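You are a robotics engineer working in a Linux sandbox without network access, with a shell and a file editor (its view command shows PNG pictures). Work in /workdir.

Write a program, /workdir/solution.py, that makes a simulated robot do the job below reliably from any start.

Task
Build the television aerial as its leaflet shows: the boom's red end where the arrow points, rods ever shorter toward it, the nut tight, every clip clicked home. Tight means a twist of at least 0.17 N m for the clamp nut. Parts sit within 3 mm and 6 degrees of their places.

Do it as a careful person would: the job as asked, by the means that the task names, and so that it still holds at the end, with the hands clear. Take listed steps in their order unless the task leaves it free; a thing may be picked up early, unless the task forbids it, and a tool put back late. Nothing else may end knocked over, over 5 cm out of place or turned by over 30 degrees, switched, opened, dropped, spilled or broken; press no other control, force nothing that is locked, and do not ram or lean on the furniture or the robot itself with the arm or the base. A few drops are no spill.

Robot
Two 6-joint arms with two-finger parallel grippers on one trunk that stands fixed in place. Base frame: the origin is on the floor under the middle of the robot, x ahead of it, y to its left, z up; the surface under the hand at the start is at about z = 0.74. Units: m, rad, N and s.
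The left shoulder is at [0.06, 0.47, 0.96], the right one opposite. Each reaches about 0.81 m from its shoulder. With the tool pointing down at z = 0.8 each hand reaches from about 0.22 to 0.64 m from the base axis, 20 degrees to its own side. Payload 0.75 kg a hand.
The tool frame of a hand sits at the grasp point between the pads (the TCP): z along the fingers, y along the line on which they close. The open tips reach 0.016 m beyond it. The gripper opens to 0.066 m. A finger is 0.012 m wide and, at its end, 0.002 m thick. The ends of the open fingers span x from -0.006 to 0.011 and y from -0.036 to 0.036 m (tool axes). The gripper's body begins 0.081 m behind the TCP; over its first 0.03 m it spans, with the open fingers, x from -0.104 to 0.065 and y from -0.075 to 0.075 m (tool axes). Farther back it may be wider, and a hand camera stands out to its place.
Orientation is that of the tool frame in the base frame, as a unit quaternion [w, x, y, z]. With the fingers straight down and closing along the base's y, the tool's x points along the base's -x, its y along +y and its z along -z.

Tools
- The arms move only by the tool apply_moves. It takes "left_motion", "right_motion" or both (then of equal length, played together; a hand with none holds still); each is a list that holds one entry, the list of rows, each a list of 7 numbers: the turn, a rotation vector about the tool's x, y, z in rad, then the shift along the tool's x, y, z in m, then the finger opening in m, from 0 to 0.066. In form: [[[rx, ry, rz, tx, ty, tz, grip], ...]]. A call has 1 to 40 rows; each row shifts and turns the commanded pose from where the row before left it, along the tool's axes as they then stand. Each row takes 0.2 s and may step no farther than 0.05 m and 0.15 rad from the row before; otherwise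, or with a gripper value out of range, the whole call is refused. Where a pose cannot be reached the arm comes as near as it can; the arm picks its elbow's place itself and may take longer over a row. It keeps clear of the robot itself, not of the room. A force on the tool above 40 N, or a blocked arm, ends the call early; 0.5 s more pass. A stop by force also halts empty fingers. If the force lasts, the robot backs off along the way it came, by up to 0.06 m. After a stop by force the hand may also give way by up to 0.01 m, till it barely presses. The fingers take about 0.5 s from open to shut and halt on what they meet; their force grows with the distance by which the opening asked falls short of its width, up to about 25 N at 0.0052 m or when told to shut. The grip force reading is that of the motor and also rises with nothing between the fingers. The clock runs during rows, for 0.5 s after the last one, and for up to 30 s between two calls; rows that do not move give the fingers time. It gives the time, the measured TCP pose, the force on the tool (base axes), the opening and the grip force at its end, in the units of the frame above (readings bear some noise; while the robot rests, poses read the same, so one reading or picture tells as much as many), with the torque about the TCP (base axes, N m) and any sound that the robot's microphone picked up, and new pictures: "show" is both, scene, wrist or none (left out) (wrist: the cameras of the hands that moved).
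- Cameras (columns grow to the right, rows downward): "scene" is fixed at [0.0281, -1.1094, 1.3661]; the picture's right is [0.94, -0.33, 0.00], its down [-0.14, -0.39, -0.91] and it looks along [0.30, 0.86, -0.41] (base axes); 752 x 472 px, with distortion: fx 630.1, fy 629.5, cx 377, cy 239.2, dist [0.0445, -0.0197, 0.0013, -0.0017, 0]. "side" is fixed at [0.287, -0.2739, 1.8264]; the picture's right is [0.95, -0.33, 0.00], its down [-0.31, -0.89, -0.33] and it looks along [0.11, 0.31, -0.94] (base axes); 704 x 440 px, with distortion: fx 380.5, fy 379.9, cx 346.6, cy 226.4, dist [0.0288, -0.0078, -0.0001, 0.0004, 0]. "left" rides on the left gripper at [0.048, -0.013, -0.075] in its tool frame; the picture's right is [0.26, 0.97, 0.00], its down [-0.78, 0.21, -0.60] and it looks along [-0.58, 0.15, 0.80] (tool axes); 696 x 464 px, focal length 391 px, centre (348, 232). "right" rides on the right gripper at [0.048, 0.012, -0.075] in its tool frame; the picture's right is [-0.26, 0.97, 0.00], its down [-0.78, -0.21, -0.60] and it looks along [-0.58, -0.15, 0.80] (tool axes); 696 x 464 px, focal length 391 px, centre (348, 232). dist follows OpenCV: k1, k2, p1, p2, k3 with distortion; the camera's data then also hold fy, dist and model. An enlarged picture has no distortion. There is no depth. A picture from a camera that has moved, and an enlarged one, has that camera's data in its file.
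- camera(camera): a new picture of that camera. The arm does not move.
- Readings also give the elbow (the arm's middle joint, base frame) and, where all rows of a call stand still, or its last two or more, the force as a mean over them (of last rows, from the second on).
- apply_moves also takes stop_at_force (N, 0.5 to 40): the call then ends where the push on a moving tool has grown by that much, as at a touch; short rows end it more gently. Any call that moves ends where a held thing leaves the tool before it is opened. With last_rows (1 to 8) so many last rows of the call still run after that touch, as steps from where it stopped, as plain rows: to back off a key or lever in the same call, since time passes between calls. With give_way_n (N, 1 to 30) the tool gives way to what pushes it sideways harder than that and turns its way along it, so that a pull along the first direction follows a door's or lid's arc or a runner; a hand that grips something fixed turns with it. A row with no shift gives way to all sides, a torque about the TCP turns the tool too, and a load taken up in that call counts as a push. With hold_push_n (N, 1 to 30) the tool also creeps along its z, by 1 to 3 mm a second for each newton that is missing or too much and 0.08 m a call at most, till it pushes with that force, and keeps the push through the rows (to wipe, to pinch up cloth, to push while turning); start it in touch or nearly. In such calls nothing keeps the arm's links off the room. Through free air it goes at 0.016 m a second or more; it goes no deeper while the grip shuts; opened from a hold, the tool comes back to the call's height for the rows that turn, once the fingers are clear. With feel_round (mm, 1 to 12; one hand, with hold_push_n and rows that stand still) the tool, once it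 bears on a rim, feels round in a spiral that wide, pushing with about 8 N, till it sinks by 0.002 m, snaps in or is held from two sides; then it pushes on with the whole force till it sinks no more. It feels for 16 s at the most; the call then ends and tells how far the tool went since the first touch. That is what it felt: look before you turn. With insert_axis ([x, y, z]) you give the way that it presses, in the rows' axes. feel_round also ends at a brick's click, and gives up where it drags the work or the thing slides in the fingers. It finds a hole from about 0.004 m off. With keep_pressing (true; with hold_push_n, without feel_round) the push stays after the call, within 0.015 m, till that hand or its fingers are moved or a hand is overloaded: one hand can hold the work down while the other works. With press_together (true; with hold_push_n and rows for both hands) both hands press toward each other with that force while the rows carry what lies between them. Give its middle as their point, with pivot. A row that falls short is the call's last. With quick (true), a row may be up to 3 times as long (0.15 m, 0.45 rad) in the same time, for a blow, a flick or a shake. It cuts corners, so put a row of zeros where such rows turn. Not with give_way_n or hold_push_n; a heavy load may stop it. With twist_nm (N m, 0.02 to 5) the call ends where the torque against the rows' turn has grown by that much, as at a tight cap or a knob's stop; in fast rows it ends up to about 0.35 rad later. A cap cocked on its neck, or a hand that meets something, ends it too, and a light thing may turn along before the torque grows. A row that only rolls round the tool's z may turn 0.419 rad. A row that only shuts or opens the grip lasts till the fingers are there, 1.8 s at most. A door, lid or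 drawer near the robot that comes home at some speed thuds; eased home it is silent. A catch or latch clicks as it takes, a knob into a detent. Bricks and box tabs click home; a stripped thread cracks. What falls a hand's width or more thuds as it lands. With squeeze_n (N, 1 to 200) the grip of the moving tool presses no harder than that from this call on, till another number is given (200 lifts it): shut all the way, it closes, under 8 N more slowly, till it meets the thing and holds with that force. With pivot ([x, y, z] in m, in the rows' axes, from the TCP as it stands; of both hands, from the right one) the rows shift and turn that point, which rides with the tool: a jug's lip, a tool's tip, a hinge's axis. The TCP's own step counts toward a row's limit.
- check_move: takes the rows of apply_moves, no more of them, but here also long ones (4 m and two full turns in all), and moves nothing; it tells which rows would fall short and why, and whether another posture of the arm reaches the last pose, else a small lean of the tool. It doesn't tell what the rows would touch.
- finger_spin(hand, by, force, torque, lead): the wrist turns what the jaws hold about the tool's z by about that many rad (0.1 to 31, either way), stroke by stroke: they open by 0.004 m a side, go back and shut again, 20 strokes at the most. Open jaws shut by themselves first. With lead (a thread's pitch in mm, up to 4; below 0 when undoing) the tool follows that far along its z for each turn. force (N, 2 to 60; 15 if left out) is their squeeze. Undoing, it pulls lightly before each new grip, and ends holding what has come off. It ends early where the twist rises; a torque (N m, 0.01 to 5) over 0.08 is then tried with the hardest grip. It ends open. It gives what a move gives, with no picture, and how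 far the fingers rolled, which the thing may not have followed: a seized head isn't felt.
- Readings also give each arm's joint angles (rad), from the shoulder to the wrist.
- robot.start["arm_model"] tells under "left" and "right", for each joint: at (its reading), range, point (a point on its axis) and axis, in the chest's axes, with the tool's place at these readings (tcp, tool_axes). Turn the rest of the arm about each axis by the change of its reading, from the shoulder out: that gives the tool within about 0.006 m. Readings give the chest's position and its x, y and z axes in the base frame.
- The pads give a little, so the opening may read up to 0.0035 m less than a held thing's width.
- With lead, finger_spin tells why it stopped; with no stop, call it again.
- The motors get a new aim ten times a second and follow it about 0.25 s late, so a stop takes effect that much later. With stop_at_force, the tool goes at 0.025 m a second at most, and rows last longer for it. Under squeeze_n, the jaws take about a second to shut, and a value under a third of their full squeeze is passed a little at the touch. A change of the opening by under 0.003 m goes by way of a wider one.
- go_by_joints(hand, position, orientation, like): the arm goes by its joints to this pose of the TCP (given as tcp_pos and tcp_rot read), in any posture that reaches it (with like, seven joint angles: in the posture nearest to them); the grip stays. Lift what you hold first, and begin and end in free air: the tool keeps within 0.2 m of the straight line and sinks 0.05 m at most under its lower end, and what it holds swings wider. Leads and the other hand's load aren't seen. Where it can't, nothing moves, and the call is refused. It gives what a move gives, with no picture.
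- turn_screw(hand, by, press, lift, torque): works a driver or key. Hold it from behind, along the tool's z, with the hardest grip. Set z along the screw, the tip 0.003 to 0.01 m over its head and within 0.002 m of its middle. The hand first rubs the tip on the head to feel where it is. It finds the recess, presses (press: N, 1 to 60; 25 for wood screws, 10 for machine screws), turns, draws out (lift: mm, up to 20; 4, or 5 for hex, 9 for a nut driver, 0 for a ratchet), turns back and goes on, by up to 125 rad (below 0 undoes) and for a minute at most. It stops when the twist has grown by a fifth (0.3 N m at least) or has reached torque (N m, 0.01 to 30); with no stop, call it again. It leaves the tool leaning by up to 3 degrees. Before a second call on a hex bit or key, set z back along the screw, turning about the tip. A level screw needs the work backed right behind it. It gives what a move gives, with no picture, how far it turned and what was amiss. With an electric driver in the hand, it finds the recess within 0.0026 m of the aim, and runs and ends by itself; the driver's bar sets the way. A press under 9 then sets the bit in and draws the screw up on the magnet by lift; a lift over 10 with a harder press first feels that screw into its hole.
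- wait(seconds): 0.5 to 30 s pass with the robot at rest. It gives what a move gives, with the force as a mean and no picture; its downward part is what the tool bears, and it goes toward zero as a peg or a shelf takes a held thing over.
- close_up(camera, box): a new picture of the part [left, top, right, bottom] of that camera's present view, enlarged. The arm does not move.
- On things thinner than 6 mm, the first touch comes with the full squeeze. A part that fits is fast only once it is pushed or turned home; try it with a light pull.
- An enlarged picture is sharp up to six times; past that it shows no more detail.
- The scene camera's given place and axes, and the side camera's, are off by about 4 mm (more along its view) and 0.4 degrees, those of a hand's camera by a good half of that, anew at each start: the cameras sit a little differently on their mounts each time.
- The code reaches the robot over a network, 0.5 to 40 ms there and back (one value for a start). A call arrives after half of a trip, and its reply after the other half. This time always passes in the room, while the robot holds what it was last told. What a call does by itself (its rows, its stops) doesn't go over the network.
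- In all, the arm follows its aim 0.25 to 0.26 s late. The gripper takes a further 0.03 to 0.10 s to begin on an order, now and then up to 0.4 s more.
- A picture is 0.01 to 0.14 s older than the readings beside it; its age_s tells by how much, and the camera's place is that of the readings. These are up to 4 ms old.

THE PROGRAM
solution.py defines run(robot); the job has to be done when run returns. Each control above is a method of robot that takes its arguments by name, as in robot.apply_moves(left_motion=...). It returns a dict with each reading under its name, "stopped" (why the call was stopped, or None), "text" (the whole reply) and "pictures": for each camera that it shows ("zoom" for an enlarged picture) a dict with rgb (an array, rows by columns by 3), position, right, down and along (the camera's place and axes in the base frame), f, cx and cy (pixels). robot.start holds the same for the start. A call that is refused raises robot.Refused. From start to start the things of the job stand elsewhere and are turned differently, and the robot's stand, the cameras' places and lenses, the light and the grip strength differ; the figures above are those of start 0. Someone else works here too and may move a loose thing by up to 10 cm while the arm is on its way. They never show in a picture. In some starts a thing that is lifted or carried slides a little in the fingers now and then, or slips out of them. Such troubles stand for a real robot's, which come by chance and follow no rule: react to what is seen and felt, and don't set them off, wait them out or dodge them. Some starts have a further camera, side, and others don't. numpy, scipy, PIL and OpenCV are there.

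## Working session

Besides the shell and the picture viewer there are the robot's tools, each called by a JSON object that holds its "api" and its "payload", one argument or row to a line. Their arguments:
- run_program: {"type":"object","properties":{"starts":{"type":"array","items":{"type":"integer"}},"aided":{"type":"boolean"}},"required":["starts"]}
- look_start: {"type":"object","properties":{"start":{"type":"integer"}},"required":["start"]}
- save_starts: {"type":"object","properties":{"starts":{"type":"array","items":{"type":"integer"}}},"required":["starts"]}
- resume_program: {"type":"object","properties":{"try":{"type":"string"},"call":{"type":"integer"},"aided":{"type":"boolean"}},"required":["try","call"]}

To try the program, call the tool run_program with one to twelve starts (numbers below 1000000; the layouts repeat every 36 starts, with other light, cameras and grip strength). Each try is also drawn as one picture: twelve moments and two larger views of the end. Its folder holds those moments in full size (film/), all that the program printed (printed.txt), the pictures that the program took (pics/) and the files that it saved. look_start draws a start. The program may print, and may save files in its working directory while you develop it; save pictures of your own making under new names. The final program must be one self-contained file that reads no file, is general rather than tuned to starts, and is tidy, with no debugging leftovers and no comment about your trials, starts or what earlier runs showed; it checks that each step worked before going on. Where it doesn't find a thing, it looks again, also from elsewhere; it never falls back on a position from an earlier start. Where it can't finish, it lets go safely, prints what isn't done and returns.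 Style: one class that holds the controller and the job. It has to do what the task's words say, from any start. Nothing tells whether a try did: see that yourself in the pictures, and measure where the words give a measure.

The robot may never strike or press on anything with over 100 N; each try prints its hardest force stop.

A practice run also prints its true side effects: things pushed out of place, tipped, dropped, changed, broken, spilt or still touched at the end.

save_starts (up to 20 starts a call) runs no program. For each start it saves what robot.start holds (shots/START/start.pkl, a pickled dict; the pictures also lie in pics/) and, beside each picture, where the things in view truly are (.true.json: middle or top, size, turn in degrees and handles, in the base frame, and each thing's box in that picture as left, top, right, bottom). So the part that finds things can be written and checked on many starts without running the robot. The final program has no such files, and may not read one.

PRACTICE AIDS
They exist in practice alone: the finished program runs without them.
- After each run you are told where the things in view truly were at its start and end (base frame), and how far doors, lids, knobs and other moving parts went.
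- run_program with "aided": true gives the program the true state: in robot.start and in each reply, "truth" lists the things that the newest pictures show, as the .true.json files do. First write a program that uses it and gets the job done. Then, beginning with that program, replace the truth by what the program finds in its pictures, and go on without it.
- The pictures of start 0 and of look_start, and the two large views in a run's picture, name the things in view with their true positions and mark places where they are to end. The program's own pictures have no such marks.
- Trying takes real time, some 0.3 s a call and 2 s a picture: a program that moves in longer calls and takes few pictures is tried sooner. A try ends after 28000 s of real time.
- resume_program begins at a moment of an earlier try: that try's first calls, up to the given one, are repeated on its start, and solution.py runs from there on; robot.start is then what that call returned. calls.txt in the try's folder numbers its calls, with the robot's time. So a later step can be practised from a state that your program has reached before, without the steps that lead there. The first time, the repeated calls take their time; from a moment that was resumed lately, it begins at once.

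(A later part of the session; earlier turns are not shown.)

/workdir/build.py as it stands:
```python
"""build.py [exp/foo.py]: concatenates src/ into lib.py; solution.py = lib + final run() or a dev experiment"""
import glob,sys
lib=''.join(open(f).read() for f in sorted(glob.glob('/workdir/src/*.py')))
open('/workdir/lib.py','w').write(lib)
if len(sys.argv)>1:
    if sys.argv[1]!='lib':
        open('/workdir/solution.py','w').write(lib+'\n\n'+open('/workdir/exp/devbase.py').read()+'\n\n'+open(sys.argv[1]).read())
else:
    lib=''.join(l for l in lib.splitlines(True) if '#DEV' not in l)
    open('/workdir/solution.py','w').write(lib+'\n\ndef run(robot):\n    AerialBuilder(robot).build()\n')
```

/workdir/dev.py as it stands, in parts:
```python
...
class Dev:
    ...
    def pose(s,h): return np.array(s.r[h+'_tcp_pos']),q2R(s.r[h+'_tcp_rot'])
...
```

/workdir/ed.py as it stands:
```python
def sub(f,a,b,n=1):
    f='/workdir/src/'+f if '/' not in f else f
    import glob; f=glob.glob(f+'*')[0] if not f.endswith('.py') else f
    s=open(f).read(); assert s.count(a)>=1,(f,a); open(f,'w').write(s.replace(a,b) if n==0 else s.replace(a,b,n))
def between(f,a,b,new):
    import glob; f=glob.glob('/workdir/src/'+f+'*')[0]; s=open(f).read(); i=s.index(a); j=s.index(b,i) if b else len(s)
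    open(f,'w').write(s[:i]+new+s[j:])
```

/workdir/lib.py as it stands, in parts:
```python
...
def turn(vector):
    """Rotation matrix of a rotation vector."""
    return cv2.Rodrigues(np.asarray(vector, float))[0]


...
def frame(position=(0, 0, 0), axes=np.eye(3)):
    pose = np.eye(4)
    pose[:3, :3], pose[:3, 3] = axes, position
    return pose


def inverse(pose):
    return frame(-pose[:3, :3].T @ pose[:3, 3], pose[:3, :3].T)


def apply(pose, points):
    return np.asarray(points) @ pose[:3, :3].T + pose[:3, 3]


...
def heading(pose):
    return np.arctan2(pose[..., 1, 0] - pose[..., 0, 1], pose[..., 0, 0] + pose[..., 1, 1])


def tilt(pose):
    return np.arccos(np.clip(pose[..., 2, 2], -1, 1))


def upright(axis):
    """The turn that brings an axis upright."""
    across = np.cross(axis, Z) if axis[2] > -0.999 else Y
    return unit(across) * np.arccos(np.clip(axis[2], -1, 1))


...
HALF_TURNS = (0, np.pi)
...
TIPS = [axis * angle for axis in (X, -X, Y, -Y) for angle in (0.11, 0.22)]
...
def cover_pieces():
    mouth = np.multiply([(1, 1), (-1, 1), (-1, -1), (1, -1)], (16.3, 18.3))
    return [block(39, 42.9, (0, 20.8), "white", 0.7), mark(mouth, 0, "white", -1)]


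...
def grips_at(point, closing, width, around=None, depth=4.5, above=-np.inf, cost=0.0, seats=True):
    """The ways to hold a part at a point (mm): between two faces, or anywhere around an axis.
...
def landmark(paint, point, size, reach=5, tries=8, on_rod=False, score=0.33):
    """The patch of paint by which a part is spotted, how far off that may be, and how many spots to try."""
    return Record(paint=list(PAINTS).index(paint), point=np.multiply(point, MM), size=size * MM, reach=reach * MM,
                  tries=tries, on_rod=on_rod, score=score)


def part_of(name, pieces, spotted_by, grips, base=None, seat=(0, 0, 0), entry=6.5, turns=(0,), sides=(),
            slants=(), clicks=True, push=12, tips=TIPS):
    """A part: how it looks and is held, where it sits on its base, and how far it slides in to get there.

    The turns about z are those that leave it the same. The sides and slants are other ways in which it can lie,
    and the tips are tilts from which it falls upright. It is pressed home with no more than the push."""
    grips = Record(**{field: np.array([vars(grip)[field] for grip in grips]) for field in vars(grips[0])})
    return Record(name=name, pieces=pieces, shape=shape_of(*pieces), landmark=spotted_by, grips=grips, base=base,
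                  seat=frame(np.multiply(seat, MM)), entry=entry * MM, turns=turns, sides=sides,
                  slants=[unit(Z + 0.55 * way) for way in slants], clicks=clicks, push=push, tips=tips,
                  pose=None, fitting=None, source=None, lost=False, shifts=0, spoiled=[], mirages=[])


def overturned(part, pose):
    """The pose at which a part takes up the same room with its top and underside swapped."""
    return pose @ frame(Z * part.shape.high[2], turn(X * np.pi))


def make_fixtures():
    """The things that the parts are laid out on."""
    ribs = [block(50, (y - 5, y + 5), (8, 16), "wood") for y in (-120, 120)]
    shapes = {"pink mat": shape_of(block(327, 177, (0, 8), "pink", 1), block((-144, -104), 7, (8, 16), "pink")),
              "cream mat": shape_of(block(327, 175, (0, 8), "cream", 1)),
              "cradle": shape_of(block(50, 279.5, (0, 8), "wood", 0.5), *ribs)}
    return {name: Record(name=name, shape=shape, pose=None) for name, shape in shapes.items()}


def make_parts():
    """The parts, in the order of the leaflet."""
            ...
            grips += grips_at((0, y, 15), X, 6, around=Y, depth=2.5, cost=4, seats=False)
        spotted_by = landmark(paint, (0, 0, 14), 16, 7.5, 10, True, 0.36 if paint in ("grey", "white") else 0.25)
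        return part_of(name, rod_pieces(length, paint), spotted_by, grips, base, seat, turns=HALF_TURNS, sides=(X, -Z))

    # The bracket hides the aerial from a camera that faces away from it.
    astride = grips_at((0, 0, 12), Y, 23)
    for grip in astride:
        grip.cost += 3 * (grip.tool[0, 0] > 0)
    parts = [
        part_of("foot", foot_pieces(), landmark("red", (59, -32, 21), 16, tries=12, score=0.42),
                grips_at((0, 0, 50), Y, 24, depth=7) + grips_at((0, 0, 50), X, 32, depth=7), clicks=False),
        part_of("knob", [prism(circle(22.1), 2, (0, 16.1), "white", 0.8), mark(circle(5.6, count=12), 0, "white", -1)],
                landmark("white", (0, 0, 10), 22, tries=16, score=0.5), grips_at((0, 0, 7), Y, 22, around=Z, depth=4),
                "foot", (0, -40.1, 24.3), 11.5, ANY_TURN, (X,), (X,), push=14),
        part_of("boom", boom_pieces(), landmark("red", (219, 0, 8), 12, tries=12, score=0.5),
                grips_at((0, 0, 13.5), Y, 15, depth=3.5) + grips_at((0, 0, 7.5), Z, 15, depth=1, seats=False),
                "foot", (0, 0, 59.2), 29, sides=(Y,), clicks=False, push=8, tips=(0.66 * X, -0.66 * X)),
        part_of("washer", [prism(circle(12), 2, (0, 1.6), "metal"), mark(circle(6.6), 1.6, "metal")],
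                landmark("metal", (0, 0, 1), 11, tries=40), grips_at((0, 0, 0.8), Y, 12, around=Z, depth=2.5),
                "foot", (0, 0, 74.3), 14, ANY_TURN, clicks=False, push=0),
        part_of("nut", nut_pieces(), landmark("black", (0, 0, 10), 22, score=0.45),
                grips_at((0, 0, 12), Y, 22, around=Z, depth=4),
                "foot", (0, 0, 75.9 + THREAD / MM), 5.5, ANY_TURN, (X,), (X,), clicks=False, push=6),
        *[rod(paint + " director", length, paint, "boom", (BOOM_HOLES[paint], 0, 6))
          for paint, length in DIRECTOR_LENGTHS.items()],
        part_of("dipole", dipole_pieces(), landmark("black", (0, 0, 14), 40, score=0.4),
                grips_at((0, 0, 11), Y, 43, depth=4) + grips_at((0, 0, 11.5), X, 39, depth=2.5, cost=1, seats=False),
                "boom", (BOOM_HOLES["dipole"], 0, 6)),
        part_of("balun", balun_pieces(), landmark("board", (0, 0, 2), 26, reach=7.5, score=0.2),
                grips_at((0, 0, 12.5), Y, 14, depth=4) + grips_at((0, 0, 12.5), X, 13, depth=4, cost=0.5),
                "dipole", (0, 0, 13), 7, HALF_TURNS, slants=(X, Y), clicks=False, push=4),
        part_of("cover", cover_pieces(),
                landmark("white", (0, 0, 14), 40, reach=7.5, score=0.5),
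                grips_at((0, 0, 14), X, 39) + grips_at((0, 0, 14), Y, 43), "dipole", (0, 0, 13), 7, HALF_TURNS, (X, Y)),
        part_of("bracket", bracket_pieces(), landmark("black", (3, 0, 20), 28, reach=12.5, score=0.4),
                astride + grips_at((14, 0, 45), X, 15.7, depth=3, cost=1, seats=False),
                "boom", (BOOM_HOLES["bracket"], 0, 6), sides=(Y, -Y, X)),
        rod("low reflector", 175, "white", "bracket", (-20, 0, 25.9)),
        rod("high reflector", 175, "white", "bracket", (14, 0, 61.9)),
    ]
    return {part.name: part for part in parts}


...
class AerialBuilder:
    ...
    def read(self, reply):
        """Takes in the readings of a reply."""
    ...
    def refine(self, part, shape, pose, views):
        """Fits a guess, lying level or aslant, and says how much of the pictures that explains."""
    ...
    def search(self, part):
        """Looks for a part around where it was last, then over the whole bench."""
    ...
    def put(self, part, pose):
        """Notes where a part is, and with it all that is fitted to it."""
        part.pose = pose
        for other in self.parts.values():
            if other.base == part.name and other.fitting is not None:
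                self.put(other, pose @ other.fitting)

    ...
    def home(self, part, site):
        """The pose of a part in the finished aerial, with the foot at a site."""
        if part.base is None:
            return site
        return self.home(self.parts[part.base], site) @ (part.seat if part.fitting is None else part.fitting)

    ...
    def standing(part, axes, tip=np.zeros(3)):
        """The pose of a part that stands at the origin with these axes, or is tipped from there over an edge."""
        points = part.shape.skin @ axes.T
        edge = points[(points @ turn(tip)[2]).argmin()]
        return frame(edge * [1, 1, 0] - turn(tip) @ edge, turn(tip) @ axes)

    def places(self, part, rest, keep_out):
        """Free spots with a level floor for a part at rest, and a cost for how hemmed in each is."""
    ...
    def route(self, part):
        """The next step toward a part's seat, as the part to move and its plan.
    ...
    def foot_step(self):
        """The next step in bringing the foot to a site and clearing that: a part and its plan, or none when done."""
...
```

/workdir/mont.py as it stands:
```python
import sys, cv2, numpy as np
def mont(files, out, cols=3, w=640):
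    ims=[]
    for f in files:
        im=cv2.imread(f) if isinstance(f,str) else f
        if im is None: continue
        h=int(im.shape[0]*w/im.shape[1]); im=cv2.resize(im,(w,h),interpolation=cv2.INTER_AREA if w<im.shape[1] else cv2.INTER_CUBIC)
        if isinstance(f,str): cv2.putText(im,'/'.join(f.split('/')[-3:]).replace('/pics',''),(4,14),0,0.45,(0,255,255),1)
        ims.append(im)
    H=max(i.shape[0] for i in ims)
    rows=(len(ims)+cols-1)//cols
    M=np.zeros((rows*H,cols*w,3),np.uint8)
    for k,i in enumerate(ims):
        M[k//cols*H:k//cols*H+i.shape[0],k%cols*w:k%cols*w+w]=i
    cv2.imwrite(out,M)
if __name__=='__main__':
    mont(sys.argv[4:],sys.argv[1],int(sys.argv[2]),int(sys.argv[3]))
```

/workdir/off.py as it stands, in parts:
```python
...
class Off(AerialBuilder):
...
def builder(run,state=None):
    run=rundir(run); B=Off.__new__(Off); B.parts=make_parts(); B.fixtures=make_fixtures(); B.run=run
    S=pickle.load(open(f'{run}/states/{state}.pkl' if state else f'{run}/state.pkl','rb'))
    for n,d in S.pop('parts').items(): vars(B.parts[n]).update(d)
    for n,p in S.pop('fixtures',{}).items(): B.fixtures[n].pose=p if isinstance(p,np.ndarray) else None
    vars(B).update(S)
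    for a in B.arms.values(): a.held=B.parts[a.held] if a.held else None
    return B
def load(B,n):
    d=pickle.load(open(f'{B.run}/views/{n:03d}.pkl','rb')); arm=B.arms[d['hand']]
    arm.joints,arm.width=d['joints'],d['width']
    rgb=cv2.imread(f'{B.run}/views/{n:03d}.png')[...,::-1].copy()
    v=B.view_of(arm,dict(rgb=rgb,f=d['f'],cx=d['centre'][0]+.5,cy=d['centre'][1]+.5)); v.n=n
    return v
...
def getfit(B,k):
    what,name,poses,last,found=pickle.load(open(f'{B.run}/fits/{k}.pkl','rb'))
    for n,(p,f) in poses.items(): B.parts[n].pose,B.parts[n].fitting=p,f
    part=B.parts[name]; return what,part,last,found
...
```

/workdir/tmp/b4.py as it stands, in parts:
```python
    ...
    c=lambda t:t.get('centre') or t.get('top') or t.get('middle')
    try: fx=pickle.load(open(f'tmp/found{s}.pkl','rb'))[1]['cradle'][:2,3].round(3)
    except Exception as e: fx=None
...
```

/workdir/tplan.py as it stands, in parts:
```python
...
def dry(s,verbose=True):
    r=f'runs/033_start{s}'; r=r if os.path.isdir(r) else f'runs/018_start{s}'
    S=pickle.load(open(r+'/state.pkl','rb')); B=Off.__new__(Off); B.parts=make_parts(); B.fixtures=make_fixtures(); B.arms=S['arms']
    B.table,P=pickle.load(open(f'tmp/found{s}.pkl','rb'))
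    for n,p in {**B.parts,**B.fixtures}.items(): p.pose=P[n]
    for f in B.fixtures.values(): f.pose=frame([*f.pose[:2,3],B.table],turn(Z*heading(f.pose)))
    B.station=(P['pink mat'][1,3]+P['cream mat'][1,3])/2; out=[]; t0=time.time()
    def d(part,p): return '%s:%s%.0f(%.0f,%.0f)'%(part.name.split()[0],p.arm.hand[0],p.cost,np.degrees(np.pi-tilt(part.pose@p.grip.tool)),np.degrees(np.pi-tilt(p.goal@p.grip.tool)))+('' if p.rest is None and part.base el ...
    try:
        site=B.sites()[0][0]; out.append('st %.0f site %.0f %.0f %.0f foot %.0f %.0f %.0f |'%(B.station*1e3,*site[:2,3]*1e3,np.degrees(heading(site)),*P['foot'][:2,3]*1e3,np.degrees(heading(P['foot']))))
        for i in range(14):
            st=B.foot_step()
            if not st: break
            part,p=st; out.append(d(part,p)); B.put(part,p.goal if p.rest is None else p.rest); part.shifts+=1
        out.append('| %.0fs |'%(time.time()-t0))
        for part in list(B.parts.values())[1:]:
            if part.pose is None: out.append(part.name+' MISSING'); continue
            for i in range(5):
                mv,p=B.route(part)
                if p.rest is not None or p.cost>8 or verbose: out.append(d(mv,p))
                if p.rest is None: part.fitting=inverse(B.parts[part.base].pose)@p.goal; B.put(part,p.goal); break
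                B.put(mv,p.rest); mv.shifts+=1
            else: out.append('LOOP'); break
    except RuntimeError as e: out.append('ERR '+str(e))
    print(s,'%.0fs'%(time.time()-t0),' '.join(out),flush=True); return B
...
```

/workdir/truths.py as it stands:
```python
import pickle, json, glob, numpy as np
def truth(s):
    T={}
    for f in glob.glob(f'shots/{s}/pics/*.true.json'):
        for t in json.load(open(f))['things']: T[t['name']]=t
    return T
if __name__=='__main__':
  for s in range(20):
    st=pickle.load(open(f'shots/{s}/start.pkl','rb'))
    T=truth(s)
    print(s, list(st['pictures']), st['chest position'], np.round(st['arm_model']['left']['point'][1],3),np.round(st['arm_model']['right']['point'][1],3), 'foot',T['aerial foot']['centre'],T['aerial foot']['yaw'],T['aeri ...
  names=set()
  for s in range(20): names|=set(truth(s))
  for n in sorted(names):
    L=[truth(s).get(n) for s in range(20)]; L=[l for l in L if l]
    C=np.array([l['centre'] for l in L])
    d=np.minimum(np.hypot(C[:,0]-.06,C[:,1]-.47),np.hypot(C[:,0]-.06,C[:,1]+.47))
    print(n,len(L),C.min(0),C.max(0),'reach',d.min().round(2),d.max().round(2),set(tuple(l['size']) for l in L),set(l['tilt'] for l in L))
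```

```bash
cd /workdir && cat > tlie.py <<'E'
"""dry run of the planner from saved states, or with parts laid on their sides: tlie.py state RUN N | tlie.py rand S PART..."""
from off import *
def d(part,p): return '%s:%s%.0f(%.0f,%.0f)'%(part.name.split()[0],p.arm.hand[0],p.cost,np.degrees(np.pi-tilt(part.pose@p.grip.tool)),np.degrees(np.pi-tilt(p.goal@p.grip.tool)))+('' if p.rest is None and part.base else '->%.0f,%.0f,t%.0f'%(p.goal[0,3]*1e3,p.goal[1,3]*1e3,np.degrees(tilt(p.rest)) if p.rest is not None else 0))
def walk(B,part):
    out=['%s at %.0f,%.0f,%.0f t%.0f:'%(part.name,*part.pose[:3,3]*1e3,np.degrees(tilt(part.pose)))]; t0=time.time()
    try:
        for i in range(6):
            mv,p=B.route(part); out.append(d(mv,p))
            if p.rest is None: break
            B.put(mv,p.rest); mv.shifts+=1; mv.spoiled.clear()
        else: out.append('LOOP')
    except RuntimeError as e: out.append('ERR '+str(e))
    print(' '.join(out),'%.0fs'%(time.time()-t0),flush=True)
def layout(s):
    r=f'runs/033_start{s}'; r=r if os.path.isdir(r) else f'runs/018_start{s}'
    S=pickle.load(open(r+'/state.pkl','rb')); B=Off.__new__(Off); B.parts=make_parts(); B.fixtures=make_fixtures(); B.arms=S['arms']
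    B.table,P=pickle.load(open(f'tmp/found{s}.pkl','rb'))
    for n,p in {**B.parts,**B.fixtures}.items(): p.pose=P[n]
    for f in B.fixtures.values(): f.pose=frame([*f.pose[:2,3],B.table],turn(Z*heading(f.pose)))
    B.station=(P['pink mat'][1,3]+P['cream mat'][1,3])/2
    for i in range(14):
        st=B.foot_step()
        if not st: break
        part,p=st; B.put(part,p.goal if p.rest is None else p.rest); part.shifts+=1
    return B
if sys.argv[1]=='state':
    for n in sys.argv[4:]:
        B=builder(sys.argv[2],n); part=B.parts[sys.argv[3]]; part.spoiled.clear(); part.shifts=0; walk(B,part)
else:
    s=int(sys.argv[2]); B=layout(s); rng=np.random.default_rng(s); names=list(B.parts)
    for name in sys.argv[4:]:
        name=[n for n in names if n.startswith(name)][0]
        saved={n:(p.pose,p.fitting) for n,p in B.parts.items()}
        for n in names[1:names.index(name)]:
            p=B.parts[n]; p.fitting=p.seat; B.put(p,B.home(p,B.parts['foot'].pose))
        part=B.parts[name]; part.shifts=0
        for k in range(int(sys.argv[3])):
            side=part.sides[k%len(part.sides)] if part.sides else Z
            rest=B.standing(part,turn(upright(side)))
            spots,_=B.places(part,rest,None); mat=B.fixtures['cream mat' if 'director' in name else 'pink mat'].pose
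            loc=apply(inverse(mat),spots[:,:3,3]); near=np.nonzero((np.abs(loc[:,0])<0.21)&(np.abs(loc[:,1])<0.135))[0]
            keep={n:p.pose for n,p in B.parts.items()}
            part.pose=spots[rng.choice(near)]@frame(axes=turn(Z*rng.uniform(-.25,.25)))@rest; part.shifts=0; walk(B,part)
            for n,p in keep.items(): B.parts[n].pose=p
        for n,(p,f) in saved.items(): B.parts[n].pose,B.parts[n].fitting=p,f
E
export OMP_NUM_THREADS=1; ls runs/050_start27/states | head -30 | tr '\n' ' '; python3 tlie.py state 050_start27 knob 77 104; python3 tlie.py state 050_start24 knob 50 163
```

```text
1007.pkl 1020.pkl 1032.pkl 104.pkl 1045.pkl 1057.pkl 1069.pkl 1082.pkl 1094.pkl 1106.pkl 1119.pkl 1131.pkl 1144.pkl 1156.pkl 116.pkl 1169.pkl 1181.pkl 1193.pkl 1205.pkl 1218.pkl 1231.pkl 1243.pkl 1255.pkl 1268.pkl 128.pkl 1281.pkl 1293.pkl 1305.pkl 1317.pkl 1329.pkl knob at 289,-252,748 t87: knob:r12(3,0)->528,-137,t90 knob:r11(45,45) 1s
knob at 502,-113,748 t90: knob:r13(0,0)->528,-137,t90 knob:r11(45,45) 1s
knob at 368,-213,747 t90: knob:r15(30,60) 5s
knob at 454,-388,747 t0: knob:r1(0,0) 1s
```

```bash
cd /workdir && cat ed.py && cat > tmp/e67.py <<'E'
from ed import *
sub('10', '''    parts = [
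        part_of("foot"''', '''    # The knob is pressed on only with an upright hand.
    around_knob = grips_at((0, 0, 7), Y, 22, around=Z, depth=4)
    for grip in around_knob:
        grip.seats = grip.tool[2, 2] < -0.85
    parts = [
        part_of("foot"''')
sub('10', '''landmark("white", (0, 0, 10), 22, tries=16, score=0.5), grips_at((0, 0, 7), Y, 22, around=Z, depth=4),''', '''landmark("white", (0, 0, 10), 22, tries=16, score=0.5), around_knob,''')
E
PYTHONPATH=. python3 tmp/e67.py && python3 build.py lib && export OMP_NUM_THREADS=1 && python3 tlie.py state 050_start27 knob 77 104; python3 tlie.py state 050_start24 knob 50 163; (python3 tlie.py rand 1 8 knob > tmp/tp1.txt 2>&1 &) ; python3 tlie.py rand 13 8 knob; cat tmp/tp1.txt
```

```text
def sub(f,a,b,n=1):
    f='/workdir/src/'+f if '/' not in f else f
    import glob; f=glob.glob(f+'*')[0] if not f.endswith('.py') else f
    s=open(f).read(); assert s.count(a)>=1,(f,a); open(f,'w').write(s.replace(a,b) if n==0 else s.replace(a,b,n))
def between(f,a,b,new):
    import glob; f=glob.glob('/workdir/src/'+f+'*')[0]; s=open(f).read(); i=s.index(a); j=s.index(b,i) if b else len(s)
    open(f,'w').write(s[:i]+new+s[j:])
knob at 289,-252,748 t87: knob:r48(3,0)->528,-137,t90 knob:r10(38,52)->528,-112,t0 knob:r2(7,7) 2s
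knob at 502,-113,748 t90: knob:r48(0,0)->528,-137,t90 knob:r10(38,52)->528,-112,t0 knob:r2(7,7) 2s
knob at 368,-213,747 t90: knob:r11(30,54)->455,-391,t0 knob:r1(0,0) 5s
knob at 454,-388,747 t0: knob:r1(0,0) 1s
knob at 586,-413,759 t90: knob:r11(42,47)->386,-439,t0 knob:r1(0,0) 14s
knob at 560,-263,751 t90: knob:r13(30,56)->386,-439,t0 knob:r1(0,0) 3s
knob at 585,-338,759 t90: knob:r13(36,54)->435,-314,t0 knob:r1(0,0) 7s
knob at 361,-414,759 t90: knob:r8(38,46)->410,-264,t0 knob:r1(0,0) 9s
knob at 460,-339,759 t90: knob:r10(60,30) 8s
knob at 460,-314,759 t90: knob:r8(45,39)->435,-264,t0 knob:r1(0,0) 10s
knob at 336,-439,759 t90: knob:r11(42,47)->386,-439,t0 knob:r1(0,0) 8s
knob at 585,-263,751 t90: knob:r10(30,47)->386,-439,t0 knob:r1(0,0) 17s
knob at 364,-232,757 t90: knob:r12(45,45)->466,-84,t0 knob:r2(0,0) 2s
knob at 365,-157,749 t90: knob:r14(30,47)->388,-232,t0 knob:r1(0,0) 2s
knob at 487,-334,757 t90: knob:r13(38,46)->388,-232,t0 knob:r1(0,0) 3s
knob at 589,-211,749 t90: knob:r50(15,15)->465,-134,t90 knob:r10(38,52)->389,-232,t0 knob:r1(0,0) 3s
knob at 338,-257,757 t90: knob:r13(42,51)->364,-232,t0 knob:r1(0,0) 2s
knob at 487,-309,757 t90: knob:r14(22,55)->363,-257,t0 knob:r1(0,0) 2s
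knob at 289,-206,757 t90: knob:r9(45,45)->389,-232,t0 knob:r1(0,0) 2s
knob at 288,-256,757 t90: knob:r10(38,52)->389,-232,t0 knob:r1(0,0) 2s
```

```bash
cd /workdir && sed -i 's/grip.seats = grip.tool\[2, 2\] < -0.85/grip.seats = grip.tool[2, 2] < -0.9/' src/10_parts.py && python3 build.py lib && export OMP_NUM_THREADS=1 && (timeout 560 python3 tlie.py rand 3 6 knob nut red grey cover bracket low > tmp/tp1.txt 2>&1 &) ; timeout 560 python3 tlie.py rand 7 6 knob nut red grey cover bracket low; sleep 15; cat tmp/tp1.txt
```

```text
knob at 532,-121,751 t90: knob:r12(36,48)->404,-218,t0 knob:r2(8,8) 3s
knob at 429,-244,759 t90: knob:r10(38,52)->381,-167,t0 knob:r2(7,8) 3s
knob at 456,-169,759 t90: knob:r10(38,52)->381,-167,t0 knob:r2(7,8) 3s
knob at 378,-267,759 t90: knob:r13(52,38)->483,-95,t0 knob:r2(8,8) 2s
knob at 508,-96,751 t90: knob:r49(7,7)->431,-169,t90 knob:r9(38,52)->381,-167,t0 knob:r2(7,8) 3s
knob at 278,-265,751 t90: knob:r49(8,8)->431,-169,t90 knob:r9(38,52)->381,-167,t0 knob:r2(7,8) 3s
nut at 327,-291,759 t90: nut:r17(30,67) 1s
nut at 429,-219,759 t90: nut:r11(45,45) 4s
nut at 483,-95,751 t90: nut:r14(8,8)->310,10,t90 nut:l11(38,52) 1s
nut at 356,-167,759 t90: nut:r13(30,60) 1s
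nut at 453,-269,759 t90: nut:r13(45,45) 4s
nut at 431,-169,759 t90: nut:r17(21,21)->311,35,t90 nut:l12(38,52) 5s
red director at 522,429,754 t90: red:l17(30,54)->534,-46,t0 red:r3(15,15) 6s
red director at 497,430,768 t180: red:l74(40,50)->533,-47,t90 red:r19(31,54)->403,-268,t0 red:r2(15,15) 20s
red director at 546,403,754 t90: red:l21(20,57)->533,-72,t0 red:r2(15,15) 1s
red director at 398,482,768 t180: red:l74(40,50)->533,-47,t90 red:r19(31,54)->403,-268,t0 red:r2(15,15) 21s
red director at 496,405,754 t90: red:l17(30,54)->534,-46,t0 red:r3(15,15) 3s
red director at 271,411,760 t180: red:l76(31,48)->535,-48,t90 red:r19(31,54)->403,-268,t0 red:r2(15,15) 16s
grey director at 546,403,754 t90: grey:l14(31,54)->445,381,t0 grey:l0(0,0) 2s
grey director at 548,478,768 t180: grey:l70(30,54)->417,256,t90 grey:l13(30,54)->446,406,t0 grey:l0(0,0) 32s
grey director at 396,407,754 t90: grey:l13(30,54)->446,406,t0 grey:l0(0,0) 6s
grey director at 447,456,768 t180: grey:l69(40,50)->391,258,t90 grey:l13(30,54)->446,406,t0 grey:l0(0,0) 32s
grey director at 346,409,754 t90: grey:l13(30,54)->446,406,t0 grey:l0(0,0) 5s
grey director at 372,458,768 t180: grey:l69(40,50)->391,258,t90 grey:l13(30,54)->446,406,t0 grey:l0(0,0) 31s
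cover at 505,-196,767 t90: cover:r56(45,45)->352,-292,t90 cover:r7(38,46)->478,-270,t0 cover:r0(0,0) 3s
cover at 454,-219,769 t90: cover:r9(52,38) 1s
cover at 504,-221,767 t90: cover:r8(30,47)->478,-270,t0 cover:r0(0,0) 2s
cover at 403,-268,769 t90: cover:r10(45,45) 1s
cover at 428,-269,767 t90: cover:r9(52,38) 1s
cover at 479,-220,769 t90: cover:r10(7,7)->328,-266,t90 cover:r9(60,30) 1s
bracket at 328,-266,759 t90: bracket:r13(8,70)->477,-295,t0 bracket:r0(0,0) 1s
bracket at 505,-196,759 t90: bracket:r8(30,54)->478,-270,t0 bracket:r0(0,0) 1s
bracket at 508,-96,767 t90: bracket:r9(52,31)->478,-270,t0 bracket:r0(0,0) 1s
bracket at 478,-270,759 t90: bracket:r11(15,62)->477,-295,t0 bracket:r0(0,0) 1s
bracket at 503,-271,759 t90: bracket:r10(15,69)->453,-269,t0 bracket:r0(0,0) 1s
bracket at 483,-95,767 t90: low:r3(0,0)->452,-294,t0 high:r2(7,8)->529,-246,t0 ERR no arm can get at the bracket 4s
low reflector at 504,-221,754 t90: low:r60(10,10)->454,-244,t90 low:r15(30,54)->478,-270,t0 low:r2(0,0) 10s
low reflector at 453,-269,768 t180: low:r72(40,50)->502,-296,t90 low:r58(0,0)->377,-292,t90 low:r15(30,54)->478,-270,t0 low:r2(0,0) 33s
low reflector at 479,-220,754 t90: low:r15(30,54)->453,-269,t0 low:r2(8,8) 5s
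low reflector at 477,-295,768 t180: low:r72(40,50)->502,-296,t90 low:r58(0,0)->377,-292,t90 low:r15(30,54)->478,-270,t0 low:r2(0,0) 49s
low reflector at 480,-195,754 t90: low:r15(30,54)->453,-269,t0 low:r2(8,8) 6s
low reflector at 504,-246,768 t180: low:r73(30,54)->502,-295,t90 low:r59(0,0)->428,-269,t90 low:r15(30,54)->478,-270,t0 low:r2(0,0) 41s
knob at 512,-403,761 t90: knob:r13(36,58)->413,-374,t0 knob:r1(0,0) 2s
knob at 309,-470,761 t90: knob:r9(45,45)->444,-225,t0 knob:r1(0,0) 3s
knob at 609,-481,753 t90: knob:r12(42,52)->419,-224,t0 knob:r1(0,0) 2s
knob at 411,-424,761 t90: knob:r9(52,38)->522,-153,t0 knob:r1(8,8) 2s
knob at 413,-374,761 t90: knob:r12(48,45)->469,-226,t0 knob:r1(0,0) 3s
knob at 391,-298,753 t90: knob:r12(42,52)->444,-225,t0 knob:r1(0,0) 2s
nut at 283,-494,761 t90: nut:r10(45,45) 3s
nut at 288,-369,761 t90: nut:r16(15,62)->313,-370,t0 nut:r0(0,0) 2s
nut at 360,-447,761 t90: nut:r9(45,45) 2s
nut at 360,-447,761 t90: nut:r11(45,45) 3s
nut at 491,-302,753 t90: nut:r15(42,53) 5s
nut at 613,-381,753 t90: nut:r13(48,45) 4s
red director at 511,198,756 t90: red:l54(21,58)->390,303,t0 red:l1(0,0)->302,-19,t0 red:r0(0,0) 2s
red director at 483,124,763 t180: red:l73(40,37)->332,82,t90 red:l17(40,37)->354,29,t0 red:r1(8,8) 11s
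red director at 337,230,756 t90: red:l22(30,47)->553,-4,t0 red:r6(30,30) 3s
red director at 612,219,763 t180: red:l76(30,47)->330,78,t90 red:r14(30,54)->316,-295,t0 red:r0(0,0) 11s
red director at 336,205,756 t90: red:l18(40,37)->354,29,t0 red:r1(8,8) 3s
red director at 611,194,763 t180: red:l75(40,44)->332,104,t90 red:r14(30,54)->316,-295,t0 red:r0(0,0) 12s
grey director at 339,280,756 t90: grey:l13(30,54)->388,253,t0 grey:l0(0,0) 4s
grey director at 490,299,771 t180: grey:l69(40,44)->411,203,t90 grey:l13(30,54)->388,253,t0 grey:l0(0,0) 48s
grey director at 438,251,756 t90: grey:l13(30,54)->388,253,t0 grey:l0(0,0) 4s
grey director at 388,253,771 t180: grey:l69(40,44)->411,203,t90 grey:l13(30,54)->388,253,t0 grey:l0(0,0) 33s
grey director at 438,251,756 t90: grey:l13(30,54)->388,253,t0 grey:l0(0,0) 4s
grey director at 539,272,771 t180: grey:l71(31,48)->436,224,t90 grey:l13(30,54)->388,253,t0 grey:l0(0,0) 26s
cover at 359,-472,769 t90: cover:r11(22,55)->386,-422,t0 cover:r0(0,0) 1s
cover at 361,-422,771 t90: cover:r12(45,45) 1s
cover at 436,-425,769 t90: cover:r8(60,30) 1s
cover at 338,-371,771 t90: cover:r8(30,47)->386,-422,t0 cover:r0(0,0) 1s
cover at 283,-494,769 t90: cover:r9(22,61)->435,-449,t0 cover:r0(0,0) 1s
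cover at 438,-375,771 t90: cover:r10(52,38) 1s
bracket at 488,-377,762 t90: bracket:r10(15,69)->385,-448,t0 bracket:r0(0,0) 1s
bracket at 458,-500,762 t90: bracket:r7(38,46)->386,-422,t0 bracket:r0(0,0) 1s
bracket at 412,-399,778 t90: bracket:r11(0,0)->412,-399,t90 bracket:r10(68,22) 1s
bracket at 462,-401,762 t90: bracket:r8(30,54)->386,-423,t0 bracket:r0(0,0) 1s
bracket at 386,-423,762 t90: bracket:r7(38,46)->411,-423,t0 bracket:r0(0,0) 1s
bracket at 333,-496,778 t90: bracket:r12(68,22) 1s
low reflector at 412,-399,756 t90: low:r15(31,54)->386,-423,t0 low:r2(0,0) 3s
low reflector at 484,-476,771 t180: low:r69(40,50)->388,-397,t90 low:r15(30,54)->386,-423,t0 low:r2(0,0) 41s
low reflector at 387,-398,756 t90: low:r15(30,54)->386,-423,t0 low:r2(0,0) 4s
low reflector at 388,-373,771 t180: low:r69(40,50)->388,-397,t90 low:r15(30,54)->386,-423,t0 low:r2(0,0) 28s
low reflector at 438,-375,756 t90: low:r58(0,0)->389,-348,t90 low:r15(30,54)->386,-423,t0 low:r2(0,0) 9s
low reflector at 361,-422,771 t180: low:r69(40,50)->388,-397,t90 low:r15(30,54)->386,-423,t0 low:r2(0,0) 29s
```

```bash
cd /workdir && cat > tmp/e68.py <<'E'
from ed import *
between('10', '''    # The knob is pressed on only''', '''    parts = [
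        part_of("foot"''', '')
sub('10', '''landmark("white", (0, 0, 10), 22, tries=16, score=0.5), around_knob,''', '''landmark("white", (0, 0, 10), 22, tries=16, score=0.5), grips_at((0, 0, 7), Y, 22, around=Z, depth=4),''')
sub('10', '''(X,), (X,), push=14),''', '''(X,), (X,), push=14, lean=0.45),''')
sub('10', '''grips_at((0, 0, 14), X, 39) + grips_at((0, 0, 14), Y, 43), "dipole", (0, 0, 13), 7, HALF_TURNS, (X, Y)),''',
 '''grips_at((0, 0, 14), X, 39) + grips_at((0, 0, 14), Y, 43),
                "dipole", (0, 0, 13), 7, HALF_TURNS, (X, Y), lean=0.6),''')
sub('10', '''        part_of("cover", cover_pieces(),
                landmark(''', '''        part_of("cover", cover_pieces(), landmark(''')
sub('10', '''push=12, tips=TIPS):''', '''push=12, tips=TIPS, lean=np.pi):''')
sub('10', '''It is pressed home with no more than the push."""''', '''It is pressed home with no more than the push, by a hand
    that leans no more than the lean."""''')
sub('10', '''for field in vars(grips[0])})
''', '''for field in vars(grips[0])})
    grips.seats &= np.pi - tilt(grips.tool) < lean
''')
E
PYTHONPATH=. python3 tmp/e68.py && python3 build.py lib && cat exp/devbase.py && grep -n "track knob\|gripped knob\|seat knob\|shift knob" runs/050_start24/log.txt | head -30
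```

```text
import fcntl, gc, ctypes, resource, pickle, time, os, traceback
np.set_printoptions(precision=1, suppress=True, linewidth=220)
MUTABLE = ('pose', 'fitting', 'source', 'lost', 'shifts', 'spoiled', 'mirages')
MAXT, MAXREAL = 14, 3600
class Enough(Exception): pass
class Dev(AerialBuilder):
    def __init__(self, robot, state=None):
        self.logf = open('log.txt', 'w'); self.nview = 0; self.t0 = time.time(); self.truth = {}; self.nfit = 0; self.restored = state is not None
        for d in ('views', 'fits', 'states'): os.makedirs(d, exist_ok=True)
        if state is None: return super().__init__(robot)
        self.robot = robot; self.pops = 0; self.refitted = None; self.sited, self.sound, self.loose_place, self.clicks = False, None, np.zeros(3), 0; self.parts = make_parts()
        S = pickle.load(open(state, 'rb')); self.fixtures = make_fixtures()
        for n, d in S.pop('parts').items(): vars(self.parts[n]).update(d)
        for n, p in S.pop('fixtures').items(): self.fixtures[n].pose = p
        S.setdefault('loose_place', S.pop('pop_place', np.zeros(3))); vars(self).update(S)
        for a in self.arms.values(): a.held = self.parts[a.held] if a.held else None
        self.read(robot.start)
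    def calibrate(self, views):
        self.lock = open('/tmp/aerial_lock%d' % (os.getpid() // 3 % 2), 'a'); fcntl.flock(self.lock, fcntl.LOCK_EX)
        super().calibrate(views)
    def look_over(self):
        if not self.restored:
            try: super().look_over()
            finally: self.found = None; gc.collect(); ctypes.CDLL('libc.so.6').malloc_trim(0); self.lock.close()
            self.say('MISSING', [n for n, p in self.parts.items() if p.pose is None])
    def save(self, tag=''):
        S = {k: getattr(self, k) for k in ('table', 'station', 'tight', 'sited', 'sound', 'loose_place', 'clicks', 'pops')}
        S['arms'] = {h: Record(**{**vars(a), 'held': a.held.name if a.held else None}) for h, a in self.arms.items()}
        S['parts'] = {n: {k: getattr(p, k) for k in MUTABLE} for n, p in self.parts.items()}
        S['fixtures'] = {n: f.pose for n, f in self.fixtures.items()}
        pickle.dump(S, open('states/%d.pkl' % self.robot._n, 'wb')); pickle.dump(S, open('state.pkl', 'wb')); self.say('SAVED', tag, 'real', int(time.time() - self.t0), 'cpu', int(time.process_time()), 'MB', resource.getrusage(0).ru_maxrss // 1024)
    def seat(self, part, plan):
        super().seat(part, plan); self.say('DONE', part.name)
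    troubles = 0
    def say(self, *a):
        self.say0(*a)
        if a[0] == 'TROUBLE': self.troubles += 1
        if a[0] == 'SAVED' and a[1] != 'end' and (self.troubles >= MAXT or time.time() - self.t0 > MAXREAL): raise Enough()
    def say0(self, *a):
        print('[%s c%d]' % (self.reply.get('time_s'), self.robot._n), *[('%.3g' % x if isinstance(x, float) else x) for x in a], file=self.logf, flush=True)
    def fit(self, shape, pose, views, weight, around=(), reaches=(9, 5, 3), slack=VIEW_SLACK):
        found = super().fit(shape, pose, views, weight, around, reaches, slack)
        found.last = (pose, [getattr(v, 'n', -1) for v in views], weight, reaches, slack)
        return found
    def note(self, what, part, found, step):
        pickle.dump((what, part.name, {n: (p.pose, p.fitting) for n, p in self.parts.items()}, found.last, found), open('fits/%d.pkl' % self.nfit, 'wb'))
        self.say(' f%d' % self.nfit, what, part.name, 'v', found.last[1][-2:], '%.2f of %d' % (found.met[-1] / (found.shown[-1] + 8) if what != 'find' else found.score, found.shown[-1]), step * 1e3); self.nfit += 1
    def read(self, reply):
        super().read(reply)
        with open('readings.txt', 'a') as f:
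            for h, a in self.arms.items():
                if not a.parked: print('c%d' % self.robot._n, reply['time_s'], h[0], a.tool[:3, 3] * 1e3, 'F', np.array(reply[h + '_ft_force']), 'T', np.array(reply[h + '_wrist_torque']) * 100, 'q', np.degrees(a.joints), 'w %.1f %.0f' % (a.width * 1e3, reply[h + '_finger_force']), file=f)
        for t in reply.get('truth', []): self.truth[t['name']] = t
        extra = [l for l in reply['text'].split('\n') if not l.startswith(('left_', 'right_', 'time_s', 'chest', 'stops so far')) and 'joints allow' not in l]
        if extra or reply['stopped']: self.say('   ROBOT', extra or reply['stopped'])
    def view_of(self, arm, picture):
        v = super().view_of(arm, picture); v.n = self.nview; self.nview += 1
        cv2.imwrite('views/%03d.png' % v.n, v.rgb[..., ::-1], [cv2.IMWRITE_PNG_COMPRESSION, 1])
        pickle.dump(dict(hand=arm.hand, joints=v.joints, width=v.width, f=v.f, centre=v.centre, call=self.robot._n), open('views/%03d.pkl' % v.n, 'wb'))
        return v
def at(x, y, z, d): return frame([x, y, z], turn(Z * np.radians(d)))
def whole(robot, state=None):
    B = Dev(robot, state)
    try: B.build()
    except Enough: print('ABORT')
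    except Exception: B.say(traceback.format_exc()); print('CRASH')
    B.save('end'); print('troubles', B.troubles)
59:[147.2 c50] seat knob right 14.7 [-29.1  81.6 -49.9]
60:[153.9 c51]  f35 track knob v [41] 0.82 of 71 [ 0.1  0.3  1.6  2.7 -0.5 20.2]
61:[155.5 c52]  f36 track knob v [41, 42] 0.82 of 96 [ 0.5  0.4  1.4  2.2 -0.3 -3.4]
63:[158.7 c54] gripped knob 20.7 22 33
78:[188.4 c69]  f46 track knob v [47] 0.83 of 71 [ 0.2 -0.3  0.7 -2.5  0.4 14.5]
79:[188.4 c69] seat knob right 16.1 [-28.8  81.2 -50.8]
80:[193.3 c70]  f47 track knob v [48] 0.82 of 71 [-0.1  1.1  1.6  0.3 -0.1  4.3]
81:[194.9 c71]  f48 track knob v [48, 49] 0.82 of 97 [ 0.5  0.3  1.5  2.  -0.2 -6. ]
83:[198.1 c73] gripped knob 20.5 22 33.5
192:[289.7 c150]  f125 track knob v [80] 0.83 of 72 [ 0.3 -0.5  0.6 -2.2  0.3  0.8]
193:[289.7 c150] shift knob right 12 [ 454.7 -390.3  746.7] -89.9
194:[299.2 c151]  f126 track knob v [81] 0.82 of 76 [ 0.  -0.4  2.1 -2.3  0.3  0.7]
195:[300.8 c152]  f127 track knob v [81, 82] 0.85 of 105 [-0.5 -0.2  1.3 -1.3  0.1 -0.9]
198:[305.5 c155] gripped knob 20.7 22 33.2
202:[321.3 c163]  f130 track knob v [85] 0.76 of 76 [0.8 2.9 3.2 2.2 1.1 3.6]
204:[321.3 c163] seat knob right 1.12 [  -0.3   -0.7 -100. ]
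205:[325.2 c164]  f131 track knob v [86] 0.76 of 73 [ 1.   0.9  2.4 -4.2 -1.  -7.3]
206:[326.6 c165]  f132 track knob v [86, 87] 0.80 of 101 [ 0.1  0.6  0.9 -1.2 -0.1 -3.2]
208:[329.8 c167] gripped knob 20.7 22 33.6
285:[414.9 c234]  f182 track knob v [113] 0.78 of 73 [-0.1  0.3  1.2  1.7  0.1 -2.8]
286:[414.9 c234] seat knob right 1.05 [   1.2    0.2 -100. ]
287:[418.8 c235]  f183 track knob v [114] 0.79 of 73 [ 0.4 -0.8  2.3  1.6 -1.5 -0.8]
288:[420.2 c236]  f184 track knob v [114, 115] 0.81 of 101 [-0.6 -0.   0.9  0.4 -0.9  4.2]
290:[423.4 c238] gripped knob 20.7 22 33.2
373:[506.3 c309]  f238 track knob v [143] 0.81 of 72 [ 0.1  1.9  1.3 -0.5  1.1  2.8]
374:[506.3 c309] seat knob right 1.06 [   1.     0.1 -100. ]
375:[508.6 c310]  f239 track knob v [144] 0.79 of 73 [ 0.2  0.1  2.4 -0.9  0.2 -2. ]
376:[510.0 c311]  f240 track knob v [144, 145] 0.82 of 102 [-0.1  0.   1.2 -0.1 -1.2  1.3]
378:[513.1 c313] gripped knob 19.6 22 33.4
467:[601.0 c388]  f298 track knob v [175] 0.80 of 74 [-0.3  0.9  1.3  0.4  0.8  6.3]
```

```bash
cd /workdir && cat > tmp/t5.py <<'E'
from off import *
import re
def test(run,ks=None):
    B=builder(run); log=open(B.run+'/log.txt').read().split('\n'); out=[]
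    for i,l in enumerate(log):
        m=re.search(r' f(\d+) track (knob|nut|cover) v \[(\d+), (\d+)\]',l)
        if not m: continue
        what,part,last,found=getfit(B,int(m[1]))
        if part.fitting is not None: continue
        views=[load(B,int(m[3])),load(B,int(m[4]))]; pose=found.seen[-1]
        a,b=(B.refine(part,part.shape,p,views) for p in (pose,overturned(part,pose)))
        out.append('%s f%s t%.0f %.0f/%.0f%s'%(part.name,m[1],np.degrees(tilt(pose)),a.merit,b.merit,' FLIP' if b.merit>a.merit+3 else ''))
        if len(out)>6: break
    print(run,' | '.join(out),flush=True)
for r in sys.argv[1:]: test(r)
E
export OMP_NUM_THREADS=1; (PYTHONPATH=. python3 tmp/t5.py $(ls -d runs/049_* runs/048_*) > tmp/tp1.txt 2>&1 &); PYTHONPATH=. python3 tmp/t5.py $(ls -d runs/050_* runs/047_*); sleep 5; cat tmp/tp1.txt
```

```text
Traceback (most recent call last):
  File "/workdir/tmp/t5.py", line 1, in <module>
    from off import *
  File "/workdir/off.py", line 2, in <module>
    import pickle, numpy as np, cv2, sys, glob, time, os
ModuleNotFoundError: No module named 'cv2'Traceback (most recent call last):
  File "/workdir/tmp/t5.py", line 1, in <module>
    from off import *
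  File "/workdir/off.py", line 2, in <module>
    import pickle, numpy as np, cv2, sys, glob, time, os
ModuleNotFoundError: No module named 'cv2'
```

```bash
cd /workdir && echo $PYTHONPATH; cp tmp/t5.py twayup.py; export OMP_NUM_THREADS=1; (python3 twayup.py $(ls -d runs/049_* runs/048_*) > tmp/tp1.txt 2>&1 &); python3 twayup.py $(ls -d runs/050_* runs/047_*); sleep 5; cat tmp/tp1.txt
```

```text
runs/048_start36 knob f40 t0 105/97 | nut f85 t0 104/82 | cover f248 t0 253/200
runs/048_start37 cover f23 t0 292/229 | knob f36 t27 125/120 | nut f89 t0 123/105 | cover f297 t0 284/223
runs/048_start38 nut f33 t0 133/95 | knob f44 t0 135/128 | nut f87 t0 102/95 | cover f253 t0 281/223
runs/048_start39 knob f41 t0 132/126 | nut f88 t0 136/103 | cover f253 t8 251/198Traceback (most recent call last):
  File "/workdir/twayup.py", line 15, in <module>
    for r in sys.argv[1:]: test(r)
                           ~~~~^^^
  File "/workdir/twayup.py", line 4, in test
    B=builder(run); log=open(B.run+'/log.txt').read().split('\n'); out=[]
  File "/workdir/off.py", line 12, in builder
    S=pickle.load(open(f'{run}/states/{state}.pkl' if state else f'{run}/state.pkl','rb'))
                  ~~~~^^^^^^^^^^^^^^^^^^^^^^^^^^^^^^^^^^^^^^^^^^^^^^^^^^^^^^^^^^^^^^^^^^^
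FileNotFoundError: [Errno 2] No such file or directory: 'runs/047_start40/state.pkl'
```

```bash
cd /workdir && export OMP_NUM_THREADS=1; ls -d runs/04[4-9]* | tr '\n' ' '; python3 twayup.py $(ls -d runs/050_*); cat tmp/tp1.txt
```

```text
runs/044_start10 runs/044_start11 runs/044_start12 runs/044_start14 runs/044_start4 runs/044_start7 runs/044_start8 runs/044_start9 runs/045_start15 runs/045_start16 runs/045_start18 runs/045_start19 runs/045_start40 runs/045_start5 runs/045_start6 runs/045_start8 runs/046_start10 runs/046_start40 runs/046_start43 runs/046_start45 runs/046_start47 runs/046_start48 runs/046_start50 runs/046_start6 runs/047_start40 runs/048_start36 runs/048_start37 runs/048_start38 runs/048_start39 runs/048_start41 runs/048_start49 runs/048_start51 runs/048_start53 runs/049_start53 runs/050_start20 knob f32 t0 119/112 | nut f79 t0 111/92
runs/050_start21 nut f43 t0 120/94 | knob f51 t0 106/99 | nut f99 t0 118/88 | cover f297 t11 246/198
runs/050_start22 nut f38 t0 142/106 | knob f46 t0 133/126 | nut f104 t0 149/105 | cover f284 t0 286/225
runs/050_start23 nut f38 t0 130/105 | knob f46 t0 138/133 | nut f102 t0 110/97 | cover f341 t10 247/198
runs/050_start24 knob f36 t90 130/129 | knob f48 t90 133/130 | knob f127 t90 144/140 | knob f132 t0 128/142 FLIP | knob f184 t0 132/145 FLIP | knob f240 t0 132/146 FLIP | knob f300 t0 136/149 FLIP
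runs/050_start25 knob f36 t0 130/121 | nut f95 t0 102/88 | cover f267 t0 265/208
runs/050_start26 nut f33 t0 144/102 | knob f44 t0 118/111 | nut f98 t0 160/115 | cover f306 t0 260/202
runs/050_start27 knob f44 t90 116/113 | knob f49 t89 117/113 | knob f54 t89 118/114 | knob f59 t89 118/113 | knob f64 t90 129/127 | knob f69 t90 128/128 | knob f74 t90 128/127
runs/048_start36 knob f40 t0 105/97 | nut f85 t0 104/82 | cover f248 t0 253/200
runs/048_start37 cover f23 t0 292/229 | knob f36 t27 125/120 | nut f89 t0 123/105 | cover f297 t0 284/223
runs/048_start38 nut f33 t0 133/95 | knob f44 t0 135/128 | nut f87 t0 102/95 | cover f253 t0 281/223
runs/048_start39 knob f41 t0 132/126 | nut f88 t0 136/103 | cover f253 t8 251/198
runs/048_start41 cover f27 t0 247/190 | knob f32 t0 126/119 | knob f48 t0 122/114 | nut f97 t90 128/111
runs/048_start49 nut f28 t0 160/124 | knob f36 t0 131/124 | nut f90 t0 114/95 | cover f285 t0 254/203
runs/048_start51 nut f38 t0 113/92 | knob f46 t0 127/119 | nut f96 t0 87/78 | cover f264 t0 276/215
runs/048_start53 nut f23 t0 109/65 | knob f31 t0 125/118 | nut f86 t0 153/104 | cover f279 t0 289/229
Traceback (most recent call last):
  File "/workdir/twayup.py", line 15, in <module>
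    for r in sys.argv[1:]: test(r)
                           ~~~~^^^
  File "/workdir/twayup.py", line 4, in test
    B=builder(run); log=open(B.run+'/log.txt').read().split('\n'); out=[]
  File "/workdir/off.py", line 12, in builder
    S=pickle.load(open(f'{run}/states/{state}.pkl' if state else f'{run}/state.pkl','rb'))
                  ~~~~^^^^^^^^^^^^^^^^^^^^^^^^^^^^^^^^^^^^^^^^^^^^^^^^^^^^^^^^^^^^^^^^^^^
FileNotFoundError: [Errno 2] No such file or directory: 'runs/049_start53/state.pkl'
```

```bash
cd /workdir && cat tfind.py | head -50; cat tall.sh; head -12 runs/050_start24/log.txt | cut -c1-150; ls runs/050_start24 runs/050_start24/states | head -40
```

```text
from off import *
from truths import truth
NAMES={'foot':'aerial foot','boom':'aerial boom','knob':'gain knob','nut':'clamp nut','dipole':'folded dipole','balun':'balun board','cover':'dipole cover','bracket':'reflector bracket'}
def mid(p): return apply(p.pose,p.shape.centre)
def survey_of(s):
    r=f'runs/033_start{s}'; r=r if os.path.isdir(r) else f'runs/018_start{s}'
    B=Off.__new__(Off); B.run=r; B.parts=make_parts(); B.fixtures=make_fixtures(); B.arms=pickle.load(open(r+'/state.pkl','rb'))['arms']; B.table=TABLE; B.station=0.
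    V=[load(B,n) for n in range(len(glob.glob(r+'/views/*.png')))]; return B,V
def test(s):
    B,V=survey_of(s); T=truth(s); out=[]; t0=time.time(); F={}
    B.note=lambda what,p,f,st: F.__setitem__(p.name,f)
    sc=B.scene_of(V); assert B.find_bench(sc); B.find_parts(sc); off=mid(B.parts['foot'])-T['aerial foot']['centre']
    for n,p in B.parts.items():
        tr=T.get(NAMES.get(n,n))
        if p.pose is None: out.append(n+' MISSING'); continue
        err=np.linalg.norm(mid(p)-off-tr['centre'])*1e3 if tr else -1; dt=np.degrees(tilt(p.pose))-tr['tilt'] if tr else 0
        if err>12 or abs(dt)>5 or F[n].score<p.landmark.score*1.15 or (not tr and tilt(p.pose)>.1): out.append(f"{n}: err {err:.1f} tilt {np.degrees(tilt(p.pose)):.0f}({dt:+.0f}) score {F[n].score:.2f};")
    print(s,'t %.0f'%(time.time()-t0),' '.join(out),flush=True)
    pic=np.uint8(np.clip(sc.plans[0].picture,0,255))[...,::-1].copy(); pic=cv2.resize(pic,None,fx=2,fy=2)
    for sh,po in B.bodies():
        for c in (apply(po,sh.skin)[::3,:2]-BENCH[0,0,:2])/CELL*2: cv2.circle(pic,(int(c[1]+1),int(c[0]+1)),0,(255,0,255))
    cv2.imwrite(f'tmp/plan{s}.png',pic[::-1,::-1]); pickle.dump((B.table,{n:p.pose for n,p in {**B.parts,**B.fixtures}.items()}),open(f'tmp/found{s}.pkl','wb'))
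    return B,V
if __name__=='__main__':
    for s in sys.argv[1:]: test(int(s))
export OMP_NUM_THREADS=1; python3 build.py lib
(python3 tfind.py 1 2 3 4 5 6 7 8 9 10 > tmp/a.txt 2>&1 &  python3 tfind.py 11 12 13 14 15 16 17 18 19 > tmp/b.txt 2>&1; wait); cat tmp/a.txt tmp/b.txt | cut -c1-150
[41.7 c15] hand left [103.9 101.   95.1] [-3.2  1.4  2.  -1.1 -0.7  0.2] 0.611
[41.7 c15] hand right [105.2  99.1  95.7] [ 4.9 -2.  -2.  -0.2 -6.8 -5.6] 0.583
[41.7 c15] calibrated 1099 0.395
[41.7 c15]  f0 find foot v [26, 27] 0.65 of 25 [0.]
[41.7 c15]  f1 fixture pink mat v [26, 27] 0.69 of 158 [0.]
[41.7 c15]  f2 fixture cream mat v [26, 27] 0.00 of 0 [0.]
[41.7 c15]  f3 fixture cradle v [26, 27] 0.00 of 0 [0.]
[41.7 c15]  f4 find boom v [26, 27] 0.81 of 0 [0.]
[41.7 c15]  f5 find dipole v [25, 11] 0.60 of 196 [0.]
[41.7 c15]  f6 find bracket v [4, 11] 0.66 of 139 [0.]
[41.7 c15]  f7 find cover v [15, 11] 0.88 of 74 [0.]
[41.7 c15]  f8 find balun v [4, 11] 0.38 of 82 [0.]
runs/050_start24:
calls.txt
film
film.png
fits
log.txt
pics
printed.txt
readings.txt
solution.py
state.pkl
states
views

runs/050_start24/states:
142.pkl
15.pkl
163.pkl
226.pkl
28.pkl
301.pkl
380.pkl
40.pkl
450.pkl
50.pkl
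521.pkl
591.pkl
61.pkl
674.pkl
753.pkl
825.pkl
920.pkl
930.pkl
```

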